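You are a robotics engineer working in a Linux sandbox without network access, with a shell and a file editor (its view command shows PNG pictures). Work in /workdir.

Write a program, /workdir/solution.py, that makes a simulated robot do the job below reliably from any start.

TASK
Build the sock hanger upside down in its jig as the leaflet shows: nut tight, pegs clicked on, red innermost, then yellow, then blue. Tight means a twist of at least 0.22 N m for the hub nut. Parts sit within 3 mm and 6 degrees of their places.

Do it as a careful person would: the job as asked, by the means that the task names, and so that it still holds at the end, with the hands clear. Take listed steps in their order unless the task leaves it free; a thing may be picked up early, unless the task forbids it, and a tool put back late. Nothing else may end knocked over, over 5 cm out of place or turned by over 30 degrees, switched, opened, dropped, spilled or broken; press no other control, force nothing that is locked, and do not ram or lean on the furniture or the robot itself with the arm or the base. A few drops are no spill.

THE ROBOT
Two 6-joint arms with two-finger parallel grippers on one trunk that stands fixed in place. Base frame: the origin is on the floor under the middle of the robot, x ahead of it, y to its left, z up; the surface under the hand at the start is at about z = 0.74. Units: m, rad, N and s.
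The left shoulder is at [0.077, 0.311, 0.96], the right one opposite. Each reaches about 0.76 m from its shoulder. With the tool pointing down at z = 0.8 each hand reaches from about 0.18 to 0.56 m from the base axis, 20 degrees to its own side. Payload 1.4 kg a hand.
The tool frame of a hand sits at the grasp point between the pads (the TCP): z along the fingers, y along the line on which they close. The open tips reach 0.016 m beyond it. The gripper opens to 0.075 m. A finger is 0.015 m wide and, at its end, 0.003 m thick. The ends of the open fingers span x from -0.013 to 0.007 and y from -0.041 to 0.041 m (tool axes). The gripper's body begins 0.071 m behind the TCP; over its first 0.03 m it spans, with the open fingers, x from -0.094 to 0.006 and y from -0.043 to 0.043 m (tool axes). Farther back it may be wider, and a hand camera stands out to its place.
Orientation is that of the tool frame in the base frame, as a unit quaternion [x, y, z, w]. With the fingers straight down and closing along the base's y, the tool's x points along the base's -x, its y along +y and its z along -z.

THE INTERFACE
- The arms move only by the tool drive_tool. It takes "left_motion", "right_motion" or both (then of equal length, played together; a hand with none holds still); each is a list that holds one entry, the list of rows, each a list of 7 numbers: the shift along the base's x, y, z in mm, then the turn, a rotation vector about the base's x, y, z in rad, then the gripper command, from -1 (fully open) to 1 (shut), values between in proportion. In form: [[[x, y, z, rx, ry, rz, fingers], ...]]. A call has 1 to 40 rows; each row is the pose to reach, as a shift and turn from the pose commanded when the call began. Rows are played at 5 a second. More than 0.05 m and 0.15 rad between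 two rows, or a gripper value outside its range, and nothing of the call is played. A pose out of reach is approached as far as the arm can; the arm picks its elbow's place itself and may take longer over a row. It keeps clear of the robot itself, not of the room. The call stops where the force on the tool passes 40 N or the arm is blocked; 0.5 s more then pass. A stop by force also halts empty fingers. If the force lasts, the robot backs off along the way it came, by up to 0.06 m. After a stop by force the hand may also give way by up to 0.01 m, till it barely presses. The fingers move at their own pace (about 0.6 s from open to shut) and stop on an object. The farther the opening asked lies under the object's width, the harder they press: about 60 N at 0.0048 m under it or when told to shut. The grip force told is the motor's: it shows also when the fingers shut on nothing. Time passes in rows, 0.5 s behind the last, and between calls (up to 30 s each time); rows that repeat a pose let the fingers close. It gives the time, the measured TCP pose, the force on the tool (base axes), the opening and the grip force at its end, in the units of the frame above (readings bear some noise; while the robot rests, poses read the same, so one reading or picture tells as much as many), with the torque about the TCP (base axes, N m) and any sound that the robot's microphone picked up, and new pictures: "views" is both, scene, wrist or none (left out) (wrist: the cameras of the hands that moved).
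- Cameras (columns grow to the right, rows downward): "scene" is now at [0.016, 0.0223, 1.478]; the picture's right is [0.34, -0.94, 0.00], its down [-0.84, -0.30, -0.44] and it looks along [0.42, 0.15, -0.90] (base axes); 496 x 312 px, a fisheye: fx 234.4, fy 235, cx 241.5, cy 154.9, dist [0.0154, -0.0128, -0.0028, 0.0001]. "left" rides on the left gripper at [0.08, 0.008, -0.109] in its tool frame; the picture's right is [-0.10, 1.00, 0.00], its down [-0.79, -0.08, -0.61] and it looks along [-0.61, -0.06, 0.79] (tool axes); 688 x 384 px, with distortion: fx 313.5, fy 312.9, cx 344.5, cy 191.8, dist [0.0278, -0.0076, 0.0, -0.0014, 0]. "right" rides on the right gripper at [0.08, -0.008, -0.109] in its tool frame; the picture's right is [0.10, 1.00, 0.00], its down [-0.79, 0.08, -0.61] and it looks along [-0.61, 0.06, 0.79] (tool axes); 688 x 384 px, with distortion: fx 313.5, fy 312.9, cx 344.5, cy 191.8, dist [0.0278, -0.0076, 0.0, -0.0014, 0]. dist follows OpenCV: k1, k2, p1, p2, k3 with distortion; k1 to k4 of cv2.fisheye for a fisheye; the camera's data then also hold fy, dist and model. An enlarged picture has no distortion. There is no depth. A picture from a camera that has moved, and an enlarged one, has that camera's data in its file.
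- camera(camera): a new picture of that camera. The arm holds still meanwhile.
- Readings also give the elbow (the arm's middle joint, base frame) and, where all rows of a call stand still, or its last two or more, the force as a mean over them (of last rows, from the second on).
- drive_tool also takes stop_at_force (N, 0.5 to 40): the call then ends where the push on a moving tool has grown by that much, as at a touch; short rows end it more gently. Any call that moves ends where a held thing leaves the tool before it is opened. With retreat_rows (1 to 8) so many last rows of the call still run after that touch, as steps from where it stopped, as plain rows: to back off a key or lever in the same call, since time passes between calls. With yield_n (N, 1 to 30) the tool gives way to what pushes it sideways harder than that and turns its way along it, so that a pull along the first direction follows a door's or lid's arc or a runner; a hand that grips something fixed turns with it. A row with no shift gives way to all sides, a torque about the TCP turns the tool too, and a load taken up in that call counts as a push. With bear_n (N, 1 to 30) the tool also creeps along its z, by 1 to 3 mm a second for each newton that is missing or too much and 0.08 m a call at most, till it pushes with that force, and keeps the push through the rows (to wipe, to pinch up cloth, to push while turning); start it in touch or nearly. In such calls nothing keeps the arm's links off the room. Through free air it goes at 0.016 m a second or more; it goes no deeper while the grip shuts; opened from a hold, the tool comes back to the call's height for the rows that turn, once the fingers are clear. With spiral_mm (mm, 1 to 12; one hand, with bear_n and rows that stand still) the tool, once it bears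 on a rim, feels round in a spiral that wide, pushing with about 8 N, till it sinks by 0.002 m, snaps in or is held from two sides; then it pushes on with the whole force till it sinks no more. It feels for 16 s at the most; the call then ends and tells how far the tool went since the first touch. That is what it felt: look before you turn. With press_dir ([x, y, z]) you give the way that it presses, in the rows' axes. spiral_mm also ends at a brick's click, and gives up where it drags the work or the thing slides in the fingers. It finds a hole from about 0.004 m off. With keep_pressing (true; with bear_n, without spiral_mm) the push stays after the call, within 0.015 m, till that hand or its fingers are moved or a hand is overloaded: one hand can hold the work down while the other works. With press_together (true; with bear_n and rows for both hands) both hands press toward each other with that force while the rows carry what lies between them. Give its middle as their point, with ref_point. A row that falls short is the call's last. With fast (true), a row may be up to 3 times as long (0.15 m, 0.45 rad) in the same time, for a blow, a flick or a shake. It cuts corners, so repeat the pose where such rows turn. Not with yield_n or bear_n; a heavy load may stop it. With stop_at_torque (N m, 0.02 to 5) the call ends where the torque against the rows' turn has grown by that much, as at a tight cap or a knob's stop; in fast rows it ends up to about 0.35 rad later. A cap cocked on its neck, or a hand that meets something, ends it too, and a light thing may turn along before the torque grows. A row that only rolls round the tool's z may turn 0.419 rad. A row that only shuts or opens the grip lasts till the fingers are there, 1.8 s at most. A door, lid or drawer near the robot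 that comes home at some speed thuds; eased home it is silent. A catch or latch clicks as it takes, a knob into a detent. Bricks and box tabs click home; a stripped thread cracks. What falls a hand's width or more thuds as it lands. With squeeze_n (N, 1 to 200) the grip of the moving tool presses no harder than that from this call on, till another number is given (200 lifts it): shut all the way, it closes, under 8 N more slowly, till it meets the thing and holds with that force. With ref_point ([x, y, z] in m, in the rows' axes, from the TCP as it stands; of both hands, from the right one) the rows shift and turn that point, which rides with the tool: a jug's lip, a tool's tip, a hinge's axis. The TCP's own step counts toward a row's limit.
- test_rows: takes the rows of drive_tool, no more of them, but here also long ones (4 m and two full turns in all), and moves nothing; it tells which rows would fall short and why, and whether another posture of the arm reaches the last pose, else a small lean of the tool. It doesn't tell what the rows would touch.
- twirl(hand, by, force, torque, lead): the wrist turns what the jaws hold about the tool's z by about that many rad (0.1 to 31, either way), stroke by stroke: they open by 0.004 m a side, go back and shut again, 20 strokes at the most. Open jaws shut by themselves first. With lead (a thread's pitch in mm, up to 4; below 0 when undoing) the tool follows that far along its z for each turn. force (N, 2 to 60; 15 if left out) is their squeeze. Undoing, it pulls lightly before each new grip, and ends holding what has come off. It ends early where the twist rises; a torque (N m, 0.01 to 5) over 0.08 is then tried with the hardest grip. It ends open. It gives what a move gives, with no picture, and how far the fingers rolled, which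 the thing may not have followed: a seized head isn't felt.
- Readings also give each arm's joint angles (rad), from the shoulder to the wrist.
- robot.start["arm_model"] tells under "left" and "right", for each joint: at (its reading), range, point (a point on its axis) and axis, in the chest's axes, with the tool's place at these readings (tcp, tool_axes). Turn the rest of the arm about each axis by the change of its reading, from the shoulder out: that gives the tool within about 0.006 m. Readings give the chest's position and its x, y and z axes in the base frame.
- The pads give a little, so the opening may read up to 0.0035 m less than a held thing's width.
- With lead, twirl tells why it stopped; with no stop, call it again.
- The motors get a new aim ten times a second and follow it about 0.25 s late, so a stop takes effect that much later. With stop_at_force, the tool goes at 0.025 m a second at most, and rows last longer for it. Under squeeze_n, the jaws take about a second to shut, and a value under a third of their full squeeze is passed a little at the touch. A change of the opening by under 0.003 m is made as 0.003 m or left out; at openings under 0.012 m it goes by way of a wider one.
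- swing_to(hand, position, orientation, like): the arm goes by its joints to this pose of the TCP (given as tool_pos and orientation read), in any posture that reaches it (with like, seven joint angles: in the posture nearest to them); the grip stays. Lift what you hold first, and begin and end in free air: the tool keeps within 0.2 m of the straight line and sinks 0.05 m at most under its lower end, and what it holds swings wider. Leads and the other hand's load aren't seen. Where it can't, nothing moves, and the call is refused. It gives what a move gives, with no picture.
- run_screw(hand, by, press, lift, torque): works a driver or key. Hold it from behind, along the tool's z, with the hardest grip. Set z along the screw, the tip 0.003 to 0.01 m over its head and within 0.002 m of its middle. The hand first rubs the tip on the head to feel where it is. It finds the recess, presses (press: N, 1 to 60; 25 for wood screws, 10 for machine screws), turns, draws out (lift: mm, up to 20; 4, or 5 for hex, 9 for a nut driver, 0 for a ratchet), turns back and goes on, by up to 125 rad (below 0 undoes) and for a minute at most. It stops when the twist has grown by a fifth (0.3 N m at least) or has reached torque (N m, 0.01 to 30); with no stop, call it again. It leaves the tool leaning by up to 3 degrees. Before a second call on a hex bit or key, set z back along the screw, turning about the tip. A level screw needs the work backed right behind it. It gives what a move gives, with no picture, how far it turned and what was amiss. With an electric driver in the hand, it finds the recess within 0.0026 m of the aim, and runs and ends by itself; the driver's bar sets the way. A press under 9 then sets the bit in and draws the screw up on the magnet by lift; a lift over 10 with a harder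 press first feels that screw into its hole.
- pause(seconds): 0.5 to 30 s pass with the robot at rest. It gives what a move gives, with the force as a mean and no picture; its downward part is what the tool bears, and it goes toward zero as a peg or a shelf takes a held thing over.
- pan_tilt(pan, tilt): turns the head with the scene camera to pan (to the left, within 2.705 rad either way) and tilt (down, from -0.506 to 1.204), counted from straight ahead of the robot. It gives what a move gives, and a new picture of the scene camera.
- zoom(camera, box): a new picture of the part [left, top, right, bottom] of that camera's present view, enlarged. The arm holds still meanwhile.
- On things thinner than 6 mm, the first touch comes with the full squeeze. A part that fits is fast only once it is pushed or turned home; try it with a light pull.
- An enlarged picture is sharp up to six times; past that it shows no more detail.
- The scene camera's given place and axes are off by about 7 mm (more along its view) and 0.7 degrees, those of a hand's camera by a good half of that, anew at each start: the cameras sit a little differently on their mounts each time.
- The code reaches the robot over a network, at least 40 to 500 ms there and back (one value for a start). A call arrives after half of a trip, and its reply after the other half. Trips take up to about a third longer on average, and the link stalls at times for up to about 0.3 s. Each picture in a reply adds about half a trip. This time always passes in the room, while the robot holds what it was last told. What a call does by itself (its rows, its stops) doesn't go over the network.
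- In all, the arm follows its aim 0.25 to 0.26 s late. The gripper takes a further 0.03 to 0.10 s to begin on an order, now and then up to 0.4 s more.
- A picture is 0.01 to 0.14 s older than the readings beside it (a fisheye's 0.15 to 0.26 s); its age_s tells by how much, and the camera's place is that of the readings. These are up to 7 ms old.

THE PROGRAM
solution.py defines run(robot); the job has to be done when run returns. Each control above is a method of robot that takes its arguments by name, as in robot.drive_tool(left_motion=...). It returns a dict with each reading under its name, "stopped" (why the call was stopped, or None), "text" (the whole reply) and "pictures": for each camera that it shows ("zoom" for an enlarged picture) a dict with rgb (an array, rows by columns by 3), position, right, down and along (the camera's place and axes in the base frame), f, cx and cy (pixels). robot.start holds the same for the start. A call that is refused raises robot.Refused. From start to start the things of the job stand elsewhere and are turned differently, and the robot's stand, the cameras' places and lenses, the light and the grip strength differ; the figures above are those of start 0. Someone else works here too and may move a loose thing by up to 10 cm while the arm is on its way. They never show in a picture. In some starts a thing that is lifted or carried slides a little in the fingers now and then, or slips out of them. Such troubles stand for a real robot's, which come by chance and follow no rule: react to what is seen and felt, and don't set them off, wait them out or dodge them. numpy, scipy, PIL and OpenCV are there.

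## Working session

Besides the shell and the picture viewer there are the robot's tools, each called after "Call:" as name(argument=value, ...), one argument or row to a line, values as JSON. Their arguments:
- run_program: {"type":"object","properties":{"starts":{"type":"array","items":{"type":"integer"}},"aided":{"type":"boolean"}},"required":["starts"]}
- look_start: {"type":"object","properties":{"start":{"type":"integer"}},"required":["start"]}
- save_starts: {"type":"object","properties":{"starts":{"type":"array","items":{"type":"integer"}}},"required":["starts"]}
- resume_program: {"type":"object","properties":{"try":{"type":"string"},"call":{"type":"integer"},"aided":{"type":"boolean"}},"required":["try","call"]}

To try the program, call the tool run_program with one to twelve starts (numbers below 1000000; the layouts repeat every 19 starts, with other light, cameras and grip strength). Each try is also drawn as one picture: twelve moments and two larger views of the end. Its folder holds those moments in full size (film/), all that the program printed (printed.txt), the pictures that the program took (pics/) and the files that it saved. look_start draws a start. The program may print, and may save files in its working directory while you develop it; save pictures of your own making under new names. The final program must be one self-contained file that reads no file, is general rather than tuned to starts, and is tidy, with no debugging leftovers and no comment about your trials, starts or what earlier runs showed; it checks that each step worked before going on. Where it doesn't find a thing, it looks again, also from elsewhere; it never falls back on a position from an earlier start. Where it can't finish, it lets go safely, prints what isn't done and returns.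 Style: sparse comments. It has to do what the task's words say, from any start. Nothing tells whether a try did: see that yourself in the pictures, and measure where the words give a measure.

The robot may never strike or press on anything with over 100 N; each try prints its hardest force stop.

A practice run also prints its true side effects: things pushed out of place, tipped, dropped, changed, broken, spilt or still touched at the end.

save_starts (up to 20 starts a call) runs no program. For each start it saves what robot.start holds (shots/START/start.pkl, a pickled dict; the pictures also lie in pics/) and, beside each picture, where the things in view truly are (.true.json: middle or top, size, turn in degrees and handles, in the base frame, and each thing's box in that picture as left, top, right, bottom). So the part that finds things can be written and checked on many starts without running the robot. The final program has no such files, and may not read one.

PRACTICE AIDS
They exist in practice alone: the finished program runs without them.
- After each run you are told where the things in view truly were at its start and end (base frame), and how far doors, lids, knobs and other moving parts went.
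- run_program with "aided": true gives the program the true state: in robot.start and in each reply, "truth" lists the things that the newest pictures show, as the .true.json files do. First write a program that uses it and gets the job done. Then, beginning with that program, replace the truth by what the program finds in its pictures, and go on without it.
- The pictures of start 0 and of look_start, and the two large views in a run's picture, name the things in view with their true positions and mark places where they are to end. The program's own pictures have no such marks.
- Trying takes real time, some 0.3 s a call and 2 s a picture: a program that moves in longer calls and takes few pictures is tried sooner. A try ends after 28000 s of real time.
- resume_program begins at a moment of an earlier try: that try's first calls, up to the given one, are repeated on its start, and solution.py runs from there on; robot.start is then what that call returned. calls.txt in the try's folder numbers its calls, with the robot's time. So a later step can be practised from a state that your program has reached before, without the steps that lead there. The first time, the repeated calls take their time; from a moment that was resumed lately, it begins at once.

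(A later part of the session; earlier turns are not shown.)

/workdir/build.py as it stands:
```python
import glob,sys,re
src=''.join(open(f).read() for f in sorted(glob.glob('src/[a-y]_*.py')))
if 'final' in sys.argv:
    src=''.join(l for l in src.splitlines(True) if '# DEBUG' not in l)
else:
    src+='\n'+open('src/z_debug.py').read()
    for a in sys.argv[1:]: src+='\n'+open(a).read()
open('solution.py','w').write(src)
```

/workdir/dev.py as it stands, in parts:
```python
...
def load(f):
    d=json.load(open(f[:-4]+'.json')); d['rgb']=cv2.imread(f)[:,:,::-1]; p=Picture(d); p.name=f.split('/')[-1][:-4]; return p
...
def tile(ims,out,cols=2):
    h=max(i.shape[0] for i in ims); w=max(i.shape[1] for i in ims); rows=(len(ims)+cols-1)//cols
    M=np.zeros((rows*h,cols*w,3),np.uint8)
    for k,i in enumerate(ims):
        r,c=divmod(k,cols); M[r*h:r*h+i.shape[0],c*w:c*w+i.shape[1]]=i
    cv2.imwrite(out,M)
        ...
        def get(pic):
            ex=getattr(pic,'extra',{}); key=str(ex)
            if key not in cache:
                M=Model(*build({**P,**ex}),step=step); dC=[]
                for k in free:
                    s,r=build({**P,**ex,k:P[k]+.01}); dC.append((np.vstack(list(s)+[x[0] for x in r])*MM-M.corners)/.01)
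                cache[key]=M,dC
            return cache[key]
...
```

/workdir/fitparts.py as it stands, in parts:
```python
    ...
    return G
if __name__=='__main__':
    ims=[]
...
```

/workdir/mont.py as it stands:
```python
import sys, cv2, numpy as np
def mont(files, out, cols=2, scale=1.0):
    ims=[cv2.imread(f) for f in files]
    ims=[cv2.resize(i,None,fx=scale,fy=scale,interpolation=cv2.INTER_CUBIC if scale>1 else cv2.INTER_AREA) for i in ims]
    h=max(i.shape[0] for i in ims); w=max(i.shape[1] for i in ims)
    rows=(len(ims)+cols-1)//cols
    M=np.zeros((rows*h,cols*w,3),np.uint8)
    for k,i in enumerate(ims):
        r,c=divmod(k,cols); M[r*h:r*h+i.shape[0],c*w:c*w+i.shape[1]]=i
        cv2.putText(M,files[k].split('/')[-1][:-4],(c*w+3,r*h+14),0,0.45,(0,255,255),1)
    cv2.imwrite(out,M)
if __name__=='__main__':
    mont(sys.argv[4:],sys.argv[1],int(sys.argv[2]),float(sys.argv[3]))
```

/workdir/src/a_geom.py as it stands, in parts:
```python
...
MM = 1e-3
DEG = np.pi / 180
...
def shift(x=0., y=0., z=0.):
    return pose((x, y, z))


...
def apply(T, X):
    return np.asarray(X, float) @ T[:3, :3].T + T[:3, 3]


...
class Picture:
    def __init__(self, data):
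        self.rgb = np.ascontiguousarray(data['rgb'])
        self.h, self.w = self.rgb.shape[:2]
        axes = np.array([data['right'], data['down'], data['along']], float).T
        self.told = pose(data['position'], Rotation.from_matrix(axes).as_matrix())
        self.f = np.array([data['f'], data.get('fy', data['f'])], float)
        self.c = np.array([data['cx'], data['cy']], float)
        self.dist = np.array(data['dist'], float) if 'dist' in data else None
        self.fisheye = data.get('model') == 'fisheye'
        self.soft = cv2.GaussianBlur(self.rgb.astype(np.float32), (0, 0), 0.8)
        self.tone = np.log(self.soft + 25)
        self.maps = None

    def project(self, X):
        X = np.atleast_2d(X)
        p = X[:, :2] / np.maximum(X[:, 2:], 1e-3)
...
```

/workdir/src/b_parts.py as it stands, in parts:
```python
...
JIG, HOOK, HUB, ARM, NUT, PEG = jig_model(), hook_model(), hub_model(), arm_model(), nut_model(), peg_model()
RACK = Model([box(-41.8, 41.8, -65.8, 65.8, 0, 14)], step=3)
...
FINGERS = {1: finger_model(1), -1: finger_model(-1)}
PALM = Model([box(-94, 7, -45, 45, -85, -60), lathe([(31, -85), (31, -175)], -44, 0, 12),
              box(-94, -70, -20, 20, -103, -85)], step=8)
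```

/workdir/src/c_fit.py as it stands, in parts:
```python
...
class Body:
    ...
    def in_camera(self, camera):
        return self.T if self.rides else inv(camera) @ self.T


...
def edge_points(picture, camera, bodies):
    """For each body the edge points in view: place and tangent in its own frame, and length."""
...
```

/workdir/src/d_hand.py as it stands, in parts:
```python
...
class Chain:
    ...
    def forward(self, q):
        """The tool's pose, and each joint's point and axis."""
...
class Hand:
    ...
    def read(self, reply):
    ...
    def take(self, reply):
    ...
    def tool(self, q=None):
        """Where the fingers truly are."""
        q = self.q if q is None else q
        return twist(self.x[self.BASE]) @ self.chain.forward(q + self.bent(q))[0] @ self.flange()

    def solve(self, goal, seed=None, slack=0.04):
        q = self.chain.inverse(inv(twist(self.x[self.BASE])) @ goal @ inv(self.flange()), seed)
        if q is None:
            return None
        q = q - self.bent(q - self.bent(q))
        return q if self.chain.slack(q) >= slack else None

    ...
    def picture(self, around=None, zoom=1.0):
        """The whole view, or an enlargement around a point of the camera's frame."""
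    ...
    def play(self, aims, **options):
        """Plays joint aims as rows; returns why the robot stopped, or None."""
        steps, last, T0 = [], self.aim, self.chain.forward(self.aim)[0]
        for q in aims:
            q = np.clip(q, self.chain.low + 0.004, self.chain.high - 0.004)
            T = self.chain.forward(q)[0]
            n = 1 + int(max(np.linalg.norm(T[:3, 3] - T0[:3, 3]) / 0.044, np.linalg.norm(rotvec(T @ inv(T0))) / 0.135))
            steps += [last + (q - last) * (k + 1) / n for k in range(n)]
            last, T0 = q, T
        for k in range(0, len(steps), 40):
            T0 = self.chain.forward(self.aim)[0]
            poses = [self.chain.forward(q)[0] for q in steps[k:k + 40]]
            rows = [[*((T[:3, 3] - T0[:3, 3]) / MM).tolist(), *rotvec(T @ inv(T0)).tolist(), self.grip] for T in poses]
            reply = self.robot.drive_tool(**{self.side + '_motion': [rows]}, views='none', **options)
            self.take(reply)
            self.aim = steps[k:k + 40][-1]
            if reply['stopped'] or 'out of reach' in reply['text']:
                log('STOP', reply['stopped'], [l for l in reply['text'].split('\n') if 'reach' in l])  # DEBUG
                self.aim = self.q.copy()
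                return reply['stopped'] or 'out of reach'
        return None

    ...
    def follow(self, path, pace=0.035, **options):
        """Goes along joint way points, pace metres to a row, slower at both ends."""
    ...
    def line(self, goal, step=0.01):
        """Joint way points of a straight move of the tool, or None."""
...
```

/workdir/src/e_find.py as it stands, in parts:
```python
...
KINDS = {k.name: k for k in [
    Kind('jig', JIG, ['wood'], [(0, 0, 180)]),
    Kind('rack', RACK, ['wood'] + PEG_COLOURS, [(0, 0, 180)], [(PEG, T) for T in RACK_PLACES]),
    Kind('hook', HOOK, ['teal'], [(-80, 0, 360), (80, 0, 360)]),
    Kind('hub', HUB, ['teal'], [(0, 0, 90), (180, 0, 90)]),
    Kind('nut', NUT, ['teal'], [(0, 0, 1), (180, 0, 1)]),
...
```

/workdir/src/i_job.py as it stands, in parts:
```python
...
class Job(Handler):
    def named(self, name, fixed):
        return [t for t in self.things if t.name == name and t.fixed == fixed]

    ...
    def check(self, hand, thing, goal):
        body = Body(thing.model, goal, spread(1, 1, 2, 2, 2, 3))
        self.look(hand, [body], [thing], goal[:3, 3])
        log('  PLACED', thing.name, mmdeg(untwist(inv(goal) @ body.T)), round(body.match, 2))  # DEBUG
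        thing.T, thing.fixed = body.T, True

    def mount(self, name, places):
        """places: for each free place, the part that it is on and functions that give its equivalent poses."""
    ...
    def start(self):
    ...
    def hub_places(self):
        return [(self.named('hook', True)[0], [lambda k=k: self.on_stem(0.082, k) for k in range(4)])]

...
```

```bash
cd /workdir; cat runs/017_start11/log.txt; ls runs/017_start11 | tr '\n' ' '
```

```text
MOUNT hook left place 0 0 heights 0.03 0.086 grasp [ -1.83  -6.83  28.07 -85.39 111.28  35.37] t 82.0
  look [-1.86 -1.22 -2.76 -0.07 -0.36 -0.05] 0.53/148 0.66/55 9 [-2.52 -2.18 -0.08  0.03 -0.    0.42]
  hover miss [ 2.14 -0.89 -1.72 -0.61  0.51  0.05]
  at grasp [-0.15 -0.9  -0.33  0.14 -0.5  -0.04] 1
  look [-0.19 -0.35 -1.16 -0.07 -0.   -0.04] 0.57/163 0.93/5 9 [ 0.24 -0.08 -0.09  0.02  0.01 -0.08]
  gripped 6.8999999999999995 [-0.81  0.    1.25 -0.    0.56  0.  ] moved [ 0.87 -0.82 -1.25  0.23 -0.56 -0.19]
  look [ 0.63 -0.78 -1.65  0.2  -0.06  0.18] 0.76/153 0.74/148 0
    held [ 0.73  2.01 -0.56  0.38 -0.17  0.66] sd [0.24 0.67 0.32 0.41 0.29 0.75]
  aim [ 0.75 -0.57 -0.3  -0.11  0.08  0.05] -> [ 0.75 -0.57 -0.3  -0.11  0.08  0.05] 0
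  look [ 0.65 -1.71 -0.35 -0.1  -0.12  0.13] 0.79/541 0.64/454 0
    held [ 0.33  1.5  -0.65 -0.6   0.21 -0.55] sd [0.08 0.25 0.11 0.14 0.11 0.3 ]
  aim [ 0.75  0.12 -2.43 -0.36  0.35 -0.76] -> [ 0.75  0.12 -2.43 -0.36  0.35 -0.76] 0
  sunk [ 0.17  0.78 59.26 -0.48  1.42 -0.62] [-4.3  7.7 -1. ]
  lowered [-0.08  3.61  0.94  0.75  0.02  0.09] [-1.6  4.6 -0.2]
  look [ 0.24 -1.23  1.31  0.08  0.17  0.13] 0.68/228 0.80/711 0 [-1.21  0.99 -0.87  1.16 -0.7  -0.86]
  PLACED hook [-1.21  0.99 -0.87  1.16 -0.7  -0.86] 0.68
SAVED hook call 52
MOUNT hub right place 0 0 heights 0.03 0.048 grasp [ -2.1   -2.1   21.11 -63.5  153.31   8.36] t 58.9
  look [-1.48  0.65  2.02 -0.17  0.02 -0.4 ] 0.67/265 0.68/216 0 [ 0.63 -0.57  0.24  0.05 -0.   -0.35]
  hover miss [ 0.73  2.4   3.4  -0.8   0.42 -0.24]
  at grasp [ 0.23  0.21 -0.19  0.03  0.13 -0.01] 3
  look [-0.48  0.11  0.22 -0.07 -0.16 -0.12] 0.76/273 0.66/168 0 [ 0.16 -0.46  0.19 -0.    0.   -0.02]
  gripped 62.0 [ 0.57  0.   -0.1  -0.   -0.04  0.  ] moved [-0.76 -0.16  0.16  0.2   0.05 -0.12]
  look [ 0.12 -0.12  0.13  0.09 -0.08 -0.03] 0.66/32 0.77/353 0.76/273 0 [-0.32 -0.11 -0.04  0.   -0.02  0.07]
    held [-0.27 -0.62  0.47 -0.11  0.27  0.08] sd [0.26 0.28 0.31 0.38 0.38 0.33]
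  aim [ 0.36  0.32  1.96  0.19 -0.01 -0.33] -> [-0.16  0.11  1.8   0.08  0.16  0.28] 1
  look [ 0.47 -0.79  0.28  0.09  0.03 -0.03] 0.67/75 0.77/714 0.78/903 0 [-0.64 -0.96 -0.16  0.02 -0.03  0.65]
    held [-0.25 -0.16  0.39  0.02 -0.05 -0.06] sd [0.06 0.07 0.08 0.11 0.11 0.09]
  aim [-0.38  1.01  1.42  0.02  0.16  0.26] -> [ 0.19 -0.24  1.07 -0.24  0.09 -0.1 ] 1
  aim [ 0.19 -0.24  1.07 -0.24  0.09 -0.1 ] -> [ 0.19 -0.24  1.07 -0.24  0.09 -0.1 ] 0
  look [ 0.09 -0.16 -0.26  0.1  -0.04  0.01] 0.65/73 0.76/716 0.78/916 0 [-0.08 -0.05 -0.01 -0.01  0.01 -0.02]
    held [-0.01  0.    0.   -0.02  0.02  0.  ] sd [0.07 0.07 0.08 0.1  0.1  0.09]
  aim [-0.03 -0.54  0.85 -0.34  0.17 -0.12] -> [ 0.13 -0.17  1.1  -0.22  0.19 -0.39] 3
  sunk [ 0.42 -0.98 26.06 -1.31  0.2  -0.45] [-3.7 -3.1  0.8]
  lowered [ 0.33 -0.64  3.15 -0.14  0.   -0.11] [ 0.3 -0.9  2.1]
  look [ 0.15 -0.63  0.24  0.04 -0.01 -0.08] 0.77/902 0.72/721 1 [ 0.36 -0.72  3.86 -0.18  0.2  -0.03]
  PLACED hub [ 0.36 -0.72  3.86 -0.18  0.2  -0.03] 0.77
SAVED hub call 80
MOUNT arm right place 1 0 heights 0.03 0.044 grasp [  0.03   0.    20.01   0.   157.5    0.  ] t 174.8
  look [-0.23  0.17 -0.86 -0.09 -0.13 -0.04] 0.81/104 0.72/174 0 [-0.22 -3.54 -0.02 -0.    0.   -0.05]
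  hover miss [-1.62  0.94  3.14  0.01 -0.08  0.15]
  at grasp [-0.46 -0.68  0.97  0.03 -0.12 -0.1 ] 12
  look [ 0.08  0.56 -0.75 -0.01 -0.07 -0.04] 0.85/174 0.71/98 0 [ 0.66  1.49 -0.07  0.01  0.02 -0.09]
  gripped 13.0 [-1.01  0.    0.67 -0.    0.14  0.  ] moved [ 1.   -0.61 -0.66  0.1  -0.14 -0.18]
  look [ 0.72 -0.4   0.09  0.1   0.1  -0.01] 0.00/0 0.86/35 0.75/119 9 [0. 0. 0. 0. 0. 0.]
    held [ 0.74 -0.02 -0.25 -0.03 -0.71 -0.13] sd [0.55 0.24 0.47 0.94 0.51 0.13]
  aim [-0.18  0.43 -3.38 -0.15  0.23  0.  ] -> [ 0.31 -0.23  0.28 -0.41 -0.65  0.1 ] 14
  look [ 1.25 -0.46 -0.51  0.2  -0.02  0.02] 0.76/60 0.70/99 0.75/239 6 [ 1.76  0.37 -0.01  0.04 -0.08 -0.48]
    held [ 0.1   0.18 -1.06  0.03  0.61  0.05] sd [0.25 0.2  0.32 0.91 0.36 0.07]
  aim [-0.8   2.94 -0.77 -0.19  0.15 -0.65] -> [ 0.6   0.59  0.53  0.6  -0.77  0.12] 14
  aim [ 0.6   0.6   0.53  0.6  -0.77  0.13] -> [ 3.37 -0.03 -1.8   0.35 -1.03  0.1 ] 14
  look [-0.34 -0.66 -0.25  0.2  -0.07  0.  ] 0.67/57 0.71/99 0.74/236 0 [ 0.52  0.06 -0.03  0.    0.   -0.38]
    held [ 0.06  0.02 -0.26 -0.    0.19  0.01] sd [0.25 0.21 0.33 0.92 0.34 0.08]
  aim [ 2.77  0.08 -2.64  0.38 -0.65 -0.24] -> [ 1.08 -0.14  1.    0.27 -1.01 -0.16] 14
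  aim [ 1.08 -0.14  1.    0.27 -1.01 -0.16] -> [ 0.21  0.26 -0.67  0.37 -0.4   0.23] 4
  look [ 0.01 -0.53  0.18  0.1   0.04 -0.06] 0.78/65 0.74/99 0.74/241 0 [ 0.1  -0.1   0.03  0.03 -0.01  1.21]
    held [-0.14  0.03 -0.04  0.09  0.11  0.03] sd [0.23 0.2  0.3  0.91 0.3  0.07]
  aim [ 0.06 -0.15 -1.28  0.35 -0.2   0.47] -> [ 0.13  0.1  -1.29  0.46 -0.21  0.04] 1
  sunk [ 0.75  0.04  8.49  0.49  0.09 -0.04] [-5.8 -5.3  1.5]
  lowered [ 1.67  0.62  5.96  0.37 -0.32 -0.  ] [9.8 8.4 7.7]
  look [-0.46 -0.38  0.65 -0.04 -0.03 -0.01] 0.69/362 0.77/160 0 [-0.67  0.35  4.37 -1.2   2.95 -0.11]
  PLACED arm [-0.67  0.35  4.37 -1.2   2.95 -0.11] 0.69
SAVED arm0 call 174
MOUNT arm right place 0 0 heights 0.03 0.041 grasp [ 49.3    0.    20.89 179.61  -0.    11.77] t 312.0
  look [-0.2  -0.49  0.74  0.04 -0.09 -0.06] 0.77/115 0.00/0 0 [-1.6  -2.44  0.03 -0.   -0.    0.09]
  hover miss [-1.19 -0.82 14.32  0.61  0.14  0.01]
  look [-0.07 -0.05  0.41  0.03 -0.04 -0.02] 0.78/153 0.00/0 0 [-0.16  0.31  0.03 -0.01 -0.01 -0.22]
  hover miss [-4.54 -5.39 21.06  1.81  0.19  0.17]
  look [-0.05  0.01  0.19  0.01 -0.02 -0.  ] 0.74/117 0.00/0 0 [ 0.1   0.17  0.01 -0.01  0.    0.05]
  hover miss [-3.19  1.22 10.44  0.12  0.19  0.05]
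  at grasp [-0.08  2.58  3.1   0.54  0.26 -0.37] 14
  look [ 0.22  0.01 -0.01  0.01  0.02  0.01] 0.73/117 0.00/0 0 [-0.96  0.33  0.01 -0.01 -0.    0.15]
  gripped 13.299999999999999 [ 0.09 -0.   -3.07 -0.   -0.27  0.  ] moved [ 0.05  5.84  3.41  0.07  0.52 -0.13]
calls.txt d001_look.jpg d002_look.jpg d003_look.jpg d004_look.jpg d005_look.jpg d006_look.jpg d007_look.jpg d008_look.jpg d009_look.jpg d010_look.jpg d011_look.jpg d012_look.jpg d013_look.jpg d014_look.jpg d015_look.jpg d016_look.jpg d017_look.jpg d018_look.jpg d019_look.jpg d020_look.jpg d021_look.jpg d022_look.jpg d023_look.jpg d024_look.jpg d025_look.jpg d026_look.jpg d027_look.jpg d028_look.jpg d029_look.jpg d030_look.jpg d031_look.jpg film film.png log.txt pics printed.txt solution.py state_arm0.pkl state_hook.pkl state_hub.pkl 
```

```bash
cd /workdir && R=runs/017_start11; python3 mont.py v/a.jpg 2 0.85 $R/d004_look.jpg $R/d005_look.jpg $R/d007_look.jpg $R/d014_look.jpg $R/d015_look.jpg $R/d016_look.jpg $R/d025_look.jpg $R/d027_look.jpg
```

```text
(no output)
```

View /workdir/v/a.jpg

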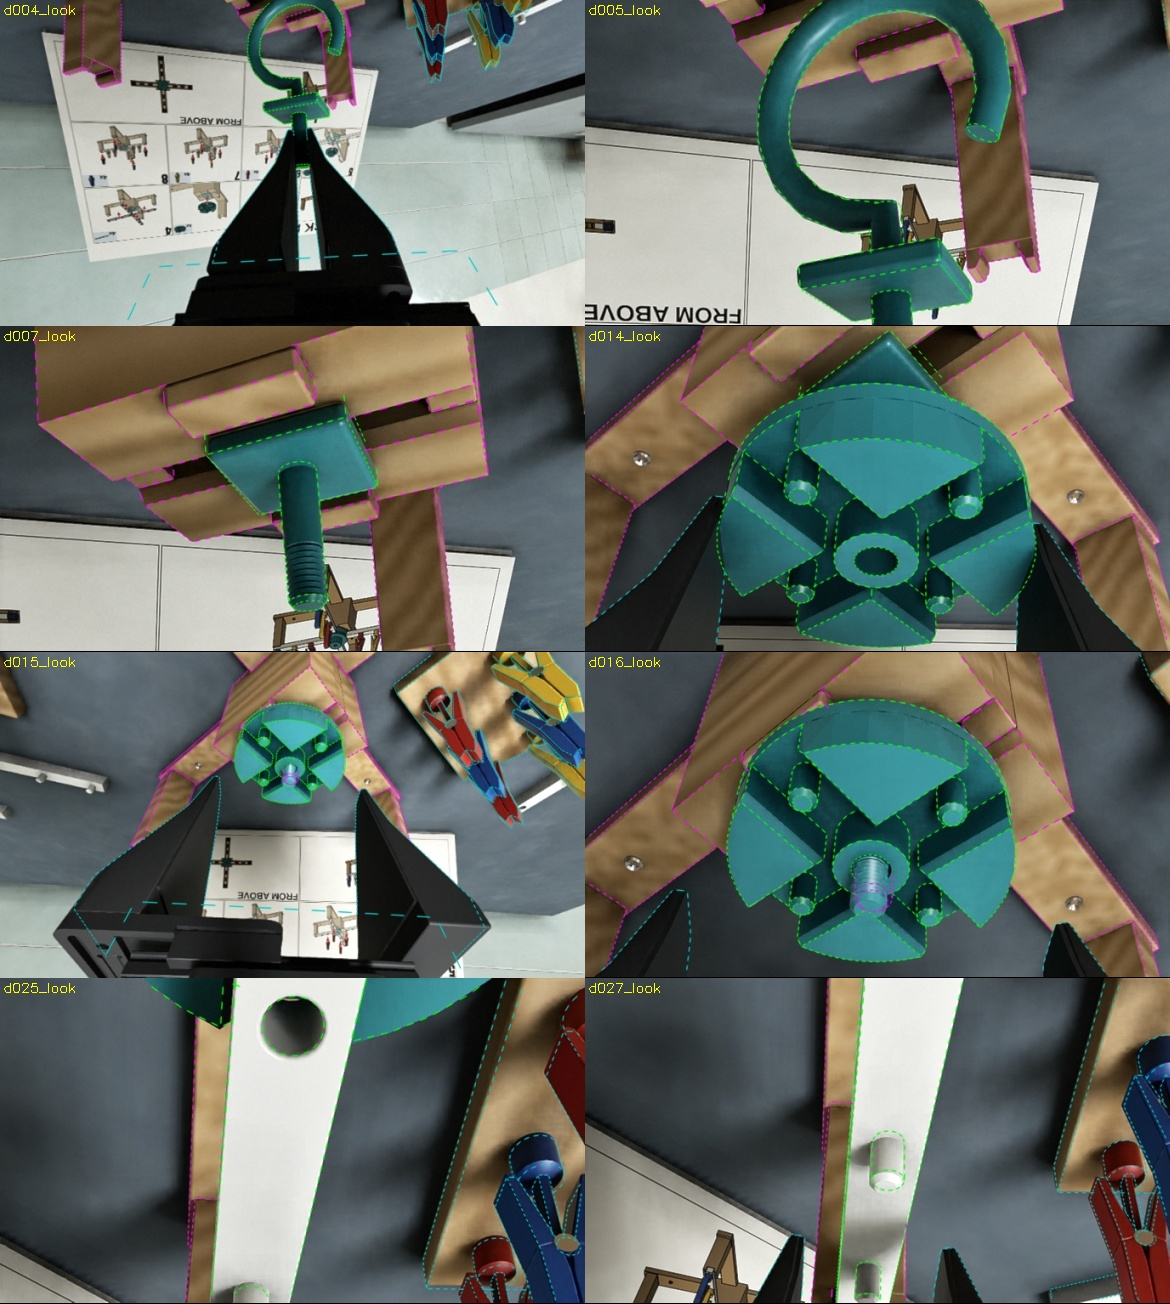

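```bash
cd /workdir && ls shots/11 shots/11/pics; python3 -c "
import json
d=json.load(open('shots/11/pics/000_scene.true.json'))
print(type(d), d.keys() if isinstance(d,dict) else len(d))
x=d if isinstance(d,list) else list(d.values())[0]
for t in (x[:3]+x[6:8]): print(t)
"; ls runs/017_start11/pics | head -50 | tr '\n' ' '; sed -n '60,85p' runs/017_start11/calls.txt | tr '\n' ';'
```

```text
shots/11:
pics
start.pkl

shots/11/pics:
000_left.json
000_left.png
000_left.true.json
000_right.json
000_right.png
000_right.true.json
000_scene.json
000_scene.png
000_scene.true.json
<class 'dict'> dict_keys(['time_s', 'things'])
044_left.json 044_left.png 047_left.json 047_left.png 050_left.json 050_left.png 056_left.json 056_left.png 058_left.json 058_left.png 059_zoom.json 059_zoom.png 065_left.json 065_left.png 066_zoom.json 066_zoom.png 071_right.json 071_right.png 076_right.json 076_right.png 082_right.json 082_right.png 085_right.json 085_right.png 086_zoom.json 086_zoom.png 088_right.json 088_right.png 089_zoom.json 089_zoom.png 099_right.json 099_right.png 100_zoom.json 100_zoom.png 103_right.json 103_right.png 118_right.json 118_right.png 123_right.json 123_right.png 141_right.json 141_right.png 142_zoom.json 142_zoom.png 174_right.json 174_right.png 175_zoom.json 175_zoom.png 196_right.json 196_right.png 60 146.2 s camera;61 147.5 s drive_tool;62 149.9 s drive_tool;63 156.8 s drive_tool;64 156.9 s camera;65 159.1 s drive_tool;66 160.4 s drive_tool;67 160.5 s camera;68 160.7 s zoom;69 162.3 s drive_tool;70 162.4 s camera;71 162.5 s zoom;72 164.2 s drive_tool;73 165.6 s drive_tool;74 167.0 s drive_tool;75 168.8 s drive_tool;76 171.6 s drive_tool;77 172.6 s drive_tool;78 174.8 s drive_tool;79 174.9 s camera;80 175.1 s zoom;81 184.6 s drive_tool;82 184.7 s camera;83 187.1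 s drive_tool;84 188.5 s drive_tool;85 189.9 s drive_tool;Traceback (most recent call last):
  File "<string>", line 6, in <module>
    for t in (x[:3]+x[6:8]): print(t)
              ~^^^^
TypeError: 'float' object is not subscriptable
```

```bash
cd /workdir && python3 -c "
import json
d=json.load(open('shots/11/pics/000_scene.true.json'))
for t in (d['things'][:3]+d['things'][6:8]): print(t)
"; python3 - <<'E'
import pickle
s=pickle.load(open('/workdir/shots/11/start.pkl','rb'))
print(s.keys()); print(s['text'][:1500])
E
```

```text
{'name': 'hanger hook', 'centre': [0.272, 0.231, 0.751], 'size': [0.057, 0.028, 0.096], 'yaw': -15.0, 'tilt': 80, 'foot_top_z': [0.729, 0.773], 'box': [205, 137, 228, 158]}
{'name': 'hanger hub', 'centre': [0.268, -0.206, 0.747], 'size': [0.062, 0.062, 0.015], 'yaw': 33.0, 'tilt': 0, 'foot_top_z': [0.74, 0.755], 'box': [324, 184, 344, 203]}
{'name': 'hanger arm', 'centre': [0.381, 0.5, 0.75], 'size': [0.16, 0.014, 0.021], 'yaw': -154.0, 'tilt': 0, 'foot_top_z': [0.74, 0.761], 'box': [164, 83, 172, 118]}
{'name': 'hub nut', 'centre': [0.277, 0.006, 0.75], 'size': [0.056, 0.056, 0.02], 'yaw': 48.0, 'tilt': 0, 'foot_top_z': [0.74, 0.76], 'box': [269, 161, 287, 178]}
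{'name': 'hanger peg', 'centre': [0.466, 0.152, 0.791], 'size': [0.025, 0.014, 0.074], 'yaw': -43.0, 'tilt': 0, 'foot_top_z': [0.754, 0.828], 'box': [254, 96, 262, 111]}
dict_keys(['stopped', 'text', 'clock', 'left_tool_pos', 'left_orientation', 'left_force', 'left_wrist_torque', 'left_opening', 'left_finger_force', 'left_joint angles', 'left_elbow', 'right_tool_pos', 'right_orientation', 'right_force', 'right_wrist_torque', 'right_opening', 'right_finger_force', 'right_joint angles', 'right_elbow', 'chest position', 'chest axes', 'head pan, tilt', 'pictures', 'arm_model'])
clock: 0.0
left_tool_pos: [0.2613, 0.4642, 0.9939]
left_orientation: [-0.006, 1.0, 0.0, -0.007]
left_force: [0.3, 0.2, -0.3]
left_wrist_torque: [0.0, -0.01, 0.04]
left_opening: 0.075
left_finger_force: 0.1
left_joint angles: [-0.586, 0.098, 0.0, 1.669, 1.384, 1.578, -0.576]
left_elbow: [0.098, 0.3251, 1.223]
right_tool_pos: [0.2567, -0.0889, 0.9946]
right_orientation: [-0.01, 1.0, -0.002, 0.0]
right_force: [-0.9, 0.1, 0.2]
right_wrist_torque: [0.0, -0.01, 0.01]
right_opening: 0.075
right_finger_force: 0.1
right_joint angles: [0.724, 0.188, 0.0, 1.56, 1.395, 1.574, 0.703]
right_elbow: [0.1119, -0.2541, 1.219]
chest position: [0.0, 0.0001, 0.96]
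chest axes: [[1.0, 0.0002, 0.0], [-0.0002, 1.0, 0.0], [0.0, 0.0, 1.0]]
head pan, tilt: [0.403, 1.201]
```

```bash
cd /workdir && ls runs/017_start11/film; python3 -c "
import cv2
im=cv2.imread('runs/017_start11/film.png'); print(im.shape)"
```

```text
00_0s.png
01_36s.png
02_59s.png
03_82s.png
04_110s.png
05_139s.png
06_157s.png
07_185s.png
08_219s.png
09_257s.png
10_301s.png
11_353s.png
(1000, 1280, 3)
```

View /workdir/runs/017_start11/film.png

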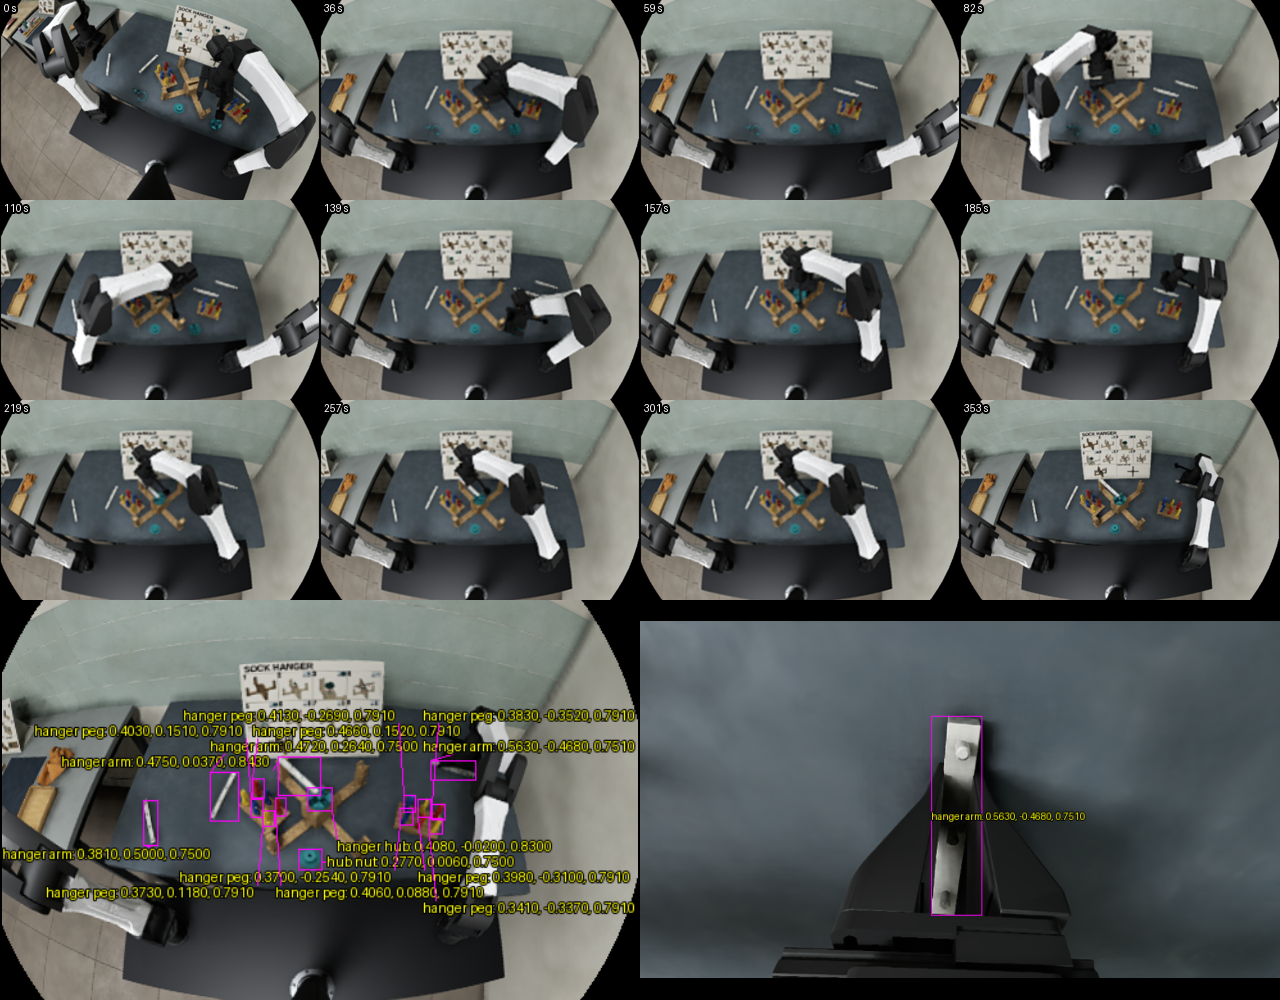

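```bash
cd /workdir && df -h . | tail -1; du -sh runs; cat > src/z_debug.py <<'E'
import pickle,json,time,os
np.set_printoptions(precision=2, suppress=True, linewidth=200)
def mmdeg(v): return np.round(np.array(v)/np.repeat([MM,DEG],3),2)
SHOWN=[0]; ROBOT=[None]; T_REAL=time.time()
def overlay(picture,camera,bodies):
    im=picture.rgb[:,:,::-1].copy()
    ws=[b.weight for b in bodies]
    for b in bodies: b.weight=1
    for b,e,w in zip(bodies,edge_points(picture,camera,bodies),ws):
        b.weight=w
        if not len(e): continue
        M=b.in_camera(camera); d=e[:,3:6]*e[:,6:]*.25
        for p,q in zip(picture.project(apply(M,e[:,:3]-d)),picture.project(apply(M,e[:,:3]+d))):
            cv2.line(im,tuple((p*16).astype(int)),tuple((q*16).astype(int)),(0,255,0) if b.cov is not None else (255,0,255) if w else (200,200,0),1,cv2.LINE_AA,4)
    return im
def _ids():
    ids={id(m):k for k,m in dict(JIG=JIG,HOOK=HOOK,HUB=HUB,ARM=ARM,NUT=NUT,PEG=PEG,RACK=RACK,PALM=PALM).items()}
    ids.update({id(m):f'F{k}' for k,m in FINGERS.items()})
    ids.update({id(k):'K'+n for n,k in KINDS.items()})
    return ids
def dump(o,path):
    ids=_ids()
    class P(pickle.Pickler):
        def persistent_id(s,o):
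            if isinstance(o,type) and globals().get(o.__name__) is o and o.__module__==Job.__module__: return 'C'+o.__name__
            if isinstance(o,Counted): return 'ROBOT0'
            if isinstance(o,Picture): return 'P%d'%getattr(o,'index',-1)
            if isinstance(o,dict) and 'pictures' in o: return 'D%f'%o.get('clock',0)
            return ids.get(id(o))
    with open(path,'wb') as f: P(f).dump(o)
def undump(path,robot=None,pic=lambda k:k):
    class U(pickle.Unpickler):
        def persistent_load(s,k):
            if k=='ROBOT0': return robot
            if k in globals(): return globals()[k]
            return KINDS[k[1:]] if k[0]=='K' else FINGERS[int(k[1:])] if k[0]=='F' else pic(int(k[1:])) if k[0]=='P' else {'clock':float(k[1:])} if k[0]=='D' else globals()[k[1:]]
    return U(open(path,'rb')).load()
def show(picture,camera,bodies,name):
    SHOWN[0]+=1
    os.makedirs('d',exist_ok=True)
    dump((picture,camera,bodies),f'd/{SHOWN[0]:03d}.pkl')
def log(*a):
    with open('log.txt','a') as f: print(f'[{ROBOT[0].calls if ROBOT[0] else 0}/{SHOWN[0]}]',*a,file=f)
def trace(hand,steps,options):
    with open('trace.txt','a') as f: print(json.dumps(dict(call=ROBOT[0].calls,side=hand.side,aims=np.round(steps[-4:],4).tolist(),n=len(steps),q0=hand.before.round(4).tolist(),q=hand.q.round(4).tolist(),f=hand.force.tolist(),tq=hand.reply[hand.side+'_wrist_torque'],grip=hand.grip,op=hand.opening,t=hand.reply['clock'],o=str(options),held=hand.held.name if hand.held else '',by=__import__('sys')._getframe(2).f_code.co_name)),file=f)
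def truth(thing=None,near=None):
    L=[t for t in ROBOT[0].truth if thing is None or thing.name.split()[-1] in t['name'].split()[-1]]
    if not L: return ''
    c=apply(thing.T,thing.model.centre) if near is None else near
    t=min(L,key=lambda t:np.linalg.norm(t['centre']-c)); return f"TRUE {t['centre']} yaw {t['yaw']} tilt {t['tilt']} mine {np.round(c*1000,1)}"
def save(job,name):
    dump(job,f'state_{name}.pkl'); log('SAVED',name,'call',job.robot.calls,'sim',job.robot.clock,'real',round(time.time()-T_REAL),'cpu',round(time.process_time()))
def restore(robot,path):
    job=undump(path,robot); job.robot=robot
    for h in job.hands: h.robot=robot
    return job
class Counted:
    def __init__(s,r,calls=0): s.r=r; s.calls=calls; s.start=r.start; s.Refused=r.Refused; s.truth=[]; s.clock=0; s.pics=0; ROBOT[0]=s
    def __getattr__(s,k):
        f=getattr(s.r,k)
        def g(**a):
            x=f(**a); s.calls+=1; s.clock=x.get('clock',s.clock)
            if x.get('truth'): s.truth=x['truth']['things'] if isinstance(x['truth'],dict) else x['truth']
            for p in x.get('pictures',{}).values(): p['index']=s.pics; s.pics+=1
            t=[l for l in x.get('text','').split('\n') if l and not l.startswith(('clock','left_','right_','chest','head'))]
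            if t and k not in ('camera','zoom','pan_tilt'): log('    TEXT',k,t)
            return x
        return g
E
python3 - <<'E'
s=open('/workdir/src/a_geom.py').read()
s=s.replace("        self.maps = None\n\n    def project","        self.maps = None\n        self.index = data.get('index', -1)  # DEBUG\n\n    def project")
open('/workdir/src/a_geom.py','w').write(s)
s=open('/workdir/src/d_hand.py').read()
s=s.replace("            self.aim = steps[k:k + 40][-1]\n","            self.aim = steps[k:k + 40][-1]\n            trace(self, steps[k:k + 40], options)  # DEBUG\n")
open('/workdir/src/d_hand.py','w').write(s)
E
cat > see.py <<'E'
"""see.py RUN COLS SCALE n n n ... -> v/a.jpg (overlays of logged looks); n suffix r = raw"""
from dev import *
_log=log
exec(open('/workdir/src/z_debug.py').read()); log=_log
def rundir(r): return sorted(glob.glob(f'/workdir/runs/{r}*'))[0] if not r.startswith('/') else r
def looked(r,n):
    d=rundir(r); files=sorted(glob.glob(d+'/pics/*.png'),key=lambda f:int(f.split('/')[-1].split('_')[0])); files=[f for f in files if not f.split('/')[-1].startswith('000_')]
    return undump(f'{d}/d/{n:03d}.pkl',None,lambda k:load(files[k]))
if __name__=='__main__':
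    ims=[]
    for a in sys.argv[4:]:
        p,c,b=looked(sys.argv[1],int(a.rstrip('r'))); im=p.rgb[:,:,::-1].copy() if a[-1]=='r' else overlay(p,c,b)
        s=float(sys.argv[3]); im=cv2.resize(im,None,fx=s,fy=s,interpolation=cv2.INTER_AREA); cv2.putText(im,a,(3,14),0,.45,(0,255,255),1); ims.append(im)
    tile(ims,'/workdir/v/a.jpg',int(sys.argv[2]))
E
cat > t/r.py <<'E'
def run(robot):
    j=restore(Counted(robot,52),'/workdir/runs/017_start11/state_hook.pkl')
    h=j.hands[1]
    hub=j.named('hub',False)[0]
    P=j.hub_places(); place=P[0][1][0]
    j.mount('hub',P); save(j,'hub')
    for k in range(2):
        robot.pause(seconds=3); j.check(h,hub,place()); log(truth(hub))
    # resync test
    for k in range(3):
        q=h.solve(shift(0.01*k,-0.03*k,0.03)@h.tool()); T=h.chain.forward(q)[0]
        r=j.robot.swing_to(hand='right',position=T[:3,3].tolist(),orientation=Rotation.from_matrix(T[:3,:3]).as_quat().tolist()); h.take(r); h.aim=q
        log('swing',(h.q-q)*1000,(q-h.before)*1000)
        for s in (1,-1):
            g=h.q+s*np.array([.03,-.05,.05,.05,.05,.05]); h.follow([g]); log('  follow',(h.q-g)*1000)
E
python3 build.py t/r.py
```

```text
/dev/vda        252G  1.7G   80G   3% /
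284M	runs
```

Call:
resume_program(
  try="017_start11",
  call=52,
  aided=true,
)

```text
start 11: the program ran to its end; ended at 209 s after 48 calls; force stops 0; side effects: none; picture: runs/018_start11/film.png
truly, at the start (base frame, m): hanger hook middle [0.272, 0.231, 0.751], turned -15.0 degrees; hanger hub middle [0.268, -0.206, 0.747], turned 33.0 degrees; hanger arm middle [0.381, 0.5, 0.75], turned -154.0 degrees; hanger arm middle [0.499, -0.308, 0.75], turned 71.0 degrees; hanger arm middle [0.472, 0.264, 0.75], turned 163.0 degrees; hanger arm middle [0.558, -0.466, 0.75], turned 71.0 degrees; hub nut middle [0.277, 0.006, 0.75], turned 48.0 degrees; hanger peg middle [0.466, 0.152, 0.791], turned -43.0 degrees; hanger peg middle [0.398, -0.31, 0.791], turned -20.0 degrees; hanger peg middle [0.37, -0.254, 0.791], turned -20.0 degrees; hanger peg middle [0.406, 0.088, 0.791], turned -43.0 degrees; hanger peg middle [0.341, -0.337, 0.791], turned -20.0 degrees; hanger peg middle [0.403, 0.151, 0.791], turned -43.0 degrees; hanger peg middle [0.383, -0.352, 0.791], turned -20.0 degrees; hanger peg middle [0.373, 0.118, 0.791], turned -43.0 degrees; hanger peg middle [0.413, -0.269, 0.791], turned -20.0 degrees
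truly, at the end (base frame, m): hanger hook middle [0.406, -0.021, 0.803], turned -50.0 degrees; hanger hub middle [0.41, -0.018, 0.852], turned -48.0 degrees; hanger arm middle [0.381, 0.5, 0.75], turned -154.0 degrees; hanger arm middle [0.499, -0.308, 0.75], turned 71.0 degrees; hanger arm middle [0.472, 0.264, 0.75], turned 163.0 degrees; hanger arm middle [0.558, -0.466, 0.75], turned 71.0 degrees; hub nut middle [0.277, 0.006, 0.75], turned 48.0 degrees; hanger peg middle [0.466, 0.152, 0.791], turned -43.0 degrees; hanger peg middle [0.398, -0.31, 0.791], turned -20.0 degrees; hanger peg middle [0.37, -0.254, 0.791], turned -20.0 degrees; hanger peg middle [0.406, 0.088, 0.791], turned -43.0 degrees; hanger peg middle [0.341, -0.337, 0.791], turned -20.0 degrees; hanger peg middle [0.403, 0.151, 0.791], turned -43.0 degrees; hanger peg middle [0.383, -0.352, 0.791], turned -20.0 degrees; hanger peg middle [0.373, 0.118, 0.791], turned -43.0 degrees; hanger peg middle [0.413, -0.269, 0.791], turned -20.0 degrees
```

```bash
cd /workdir; cat runs/018_start11/log.txt | tail -28; ls runs/018_start11/pics | tr '\n' ' '
```

```text
[81/7]     TEXT drive_tool ["right joints allow a turn about the tool's z of: [1.222, -2.967]"]
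[81/7]   lowered [-0.11  1.04 30.04  1.45  0.22  0.35] [-2.4 -2.8 12.7]
[82/7]     TEXT drive_tool ["right joints allow a turn about the tool's z of: [1.222, -2.967]"]
[83/7]     TEXT drive_tool ["right joints allow a turn about the tool's z of: [1.222, -2.967]"]
[85/7]   look [-0.14 -0.03 -0.3   0.09 -0.03  0.04] 0.18/884 0.70/727 9 [ 1.33 -0.72 -1.7  -2.61 -1.65 -1.1 ]
[85/9]   PLACED hub [ 1.33 -0.72 -1.7  -2.61 -1.65 -1.1 ] 0.18
[85/9] SAVED hub call 85 sim 183.3 real 78 cpu 10
[87/9]   look [-0.13 -0.04 -0.29  0.09 -0.03  0.03] 0.18/902 0.72/716 9 [ 0.55 -0.33 -0.22  0.36 -0.38  0.38]
[87/11]   PLACED hub [ 0.55 -0.33 -0.22  0.36 -0.38  0.38] 0.18
[87/11] TRUE [0.412, -0.016, 0.851] yaw -50.0 tilt 62 mine [410.5 -13.6 829. ]
[89/11]   look [-0.11 -0.05 -0.28  0.09 -0.03  0.03] 0.18/899 0.72/716 9 [ 0.35 -0.33 -0.06  0.58 -0.38  0.46]
[89/13]   PLACED hub [ 0.35 -0.33 -0.06  0.58 -0.38  0.46] 0.18
[89/13] TRUE [0.412, -0.016, 0.851] yaw -50.0 tilt 62 mine [410.3 -13.4 829.2]
[90/13] swing [ -1.18  20.31  19.22 -30.19  -0.77  -1.15] [ -0.18 -22.18 -83.94 106.04  -0.04  -0.18]
[91/13]     TEXT drive_tool ["right joints allow a turn about the tool's z of: [1.222, -2.967]"]
[91/13]   follow [-1.5   9.81 -0.64  0.01 -2.05  0.27]
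[92/13]     TEXT drive_tool ["right joints allow a turn about the tool's z of: [1.222, -2.967]"]
[92/13]   follow [ 0.72  0.84 -9.43  5.82  0.58 -0.4 ]
[93/13] swing [  1.92  36.38  12.72 -18.51   8.1   24.14] [-67.45 -63.01 -14.84  66.9  -12.35 -67.22]
[94/13]     TEXT drive_tool ["right joints allow a turn about the tool's z of: [1.222, -2.967]"]
[94/13]   follow [-2.03 13.71 -5.95  4.95  0.53  0.65]
[95/13]     TEXT drive_tool ["right joints allow a turn about the tool's z of: [1.222, -2.967]"]
[95/13]   follow [ 1.63 -2.12 -3.44  0.29 -0.1  -0.59]
[96/13] swing [ -4.84  28.29 -15.24 -16.69  12.09  32.21] [-140.57  -80.15   12.8    45.61  -22.8  -140.41]
[97/13]     TEXT drive_tool ["right joints allow a turn about the tool's z of: [1.396, -2.793]"]
[97/13]   follow [-0.69 10.42 -0.2   1.79 -0.28  0.14]
[98/13]     TEXT drive_tool ["right joints allow a turn about the tool's z of: [1.396, -2.793]"]
[98/13]   follow [ 2.44  1.04 -8.4   3.16  0.44 -0.01]
068_zoom.json 068_zoom.png 073_right.json 073_right.png 078_right.json 078_right.png 084_right.json 084_right.png 087_right.json 087_right.png 088_zoom.json 088_zoom.png 098_right.json 098_right.png 099_zoom.json 099_zoom.png 106_right.json 106_right.png 107_zoom.json 107_zoom.png 110_right.json 110_right.png 111_zoom.json 111_zoom.png 113_right.json 113_right.png 114_zoom.json 114_zoom.png 
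```

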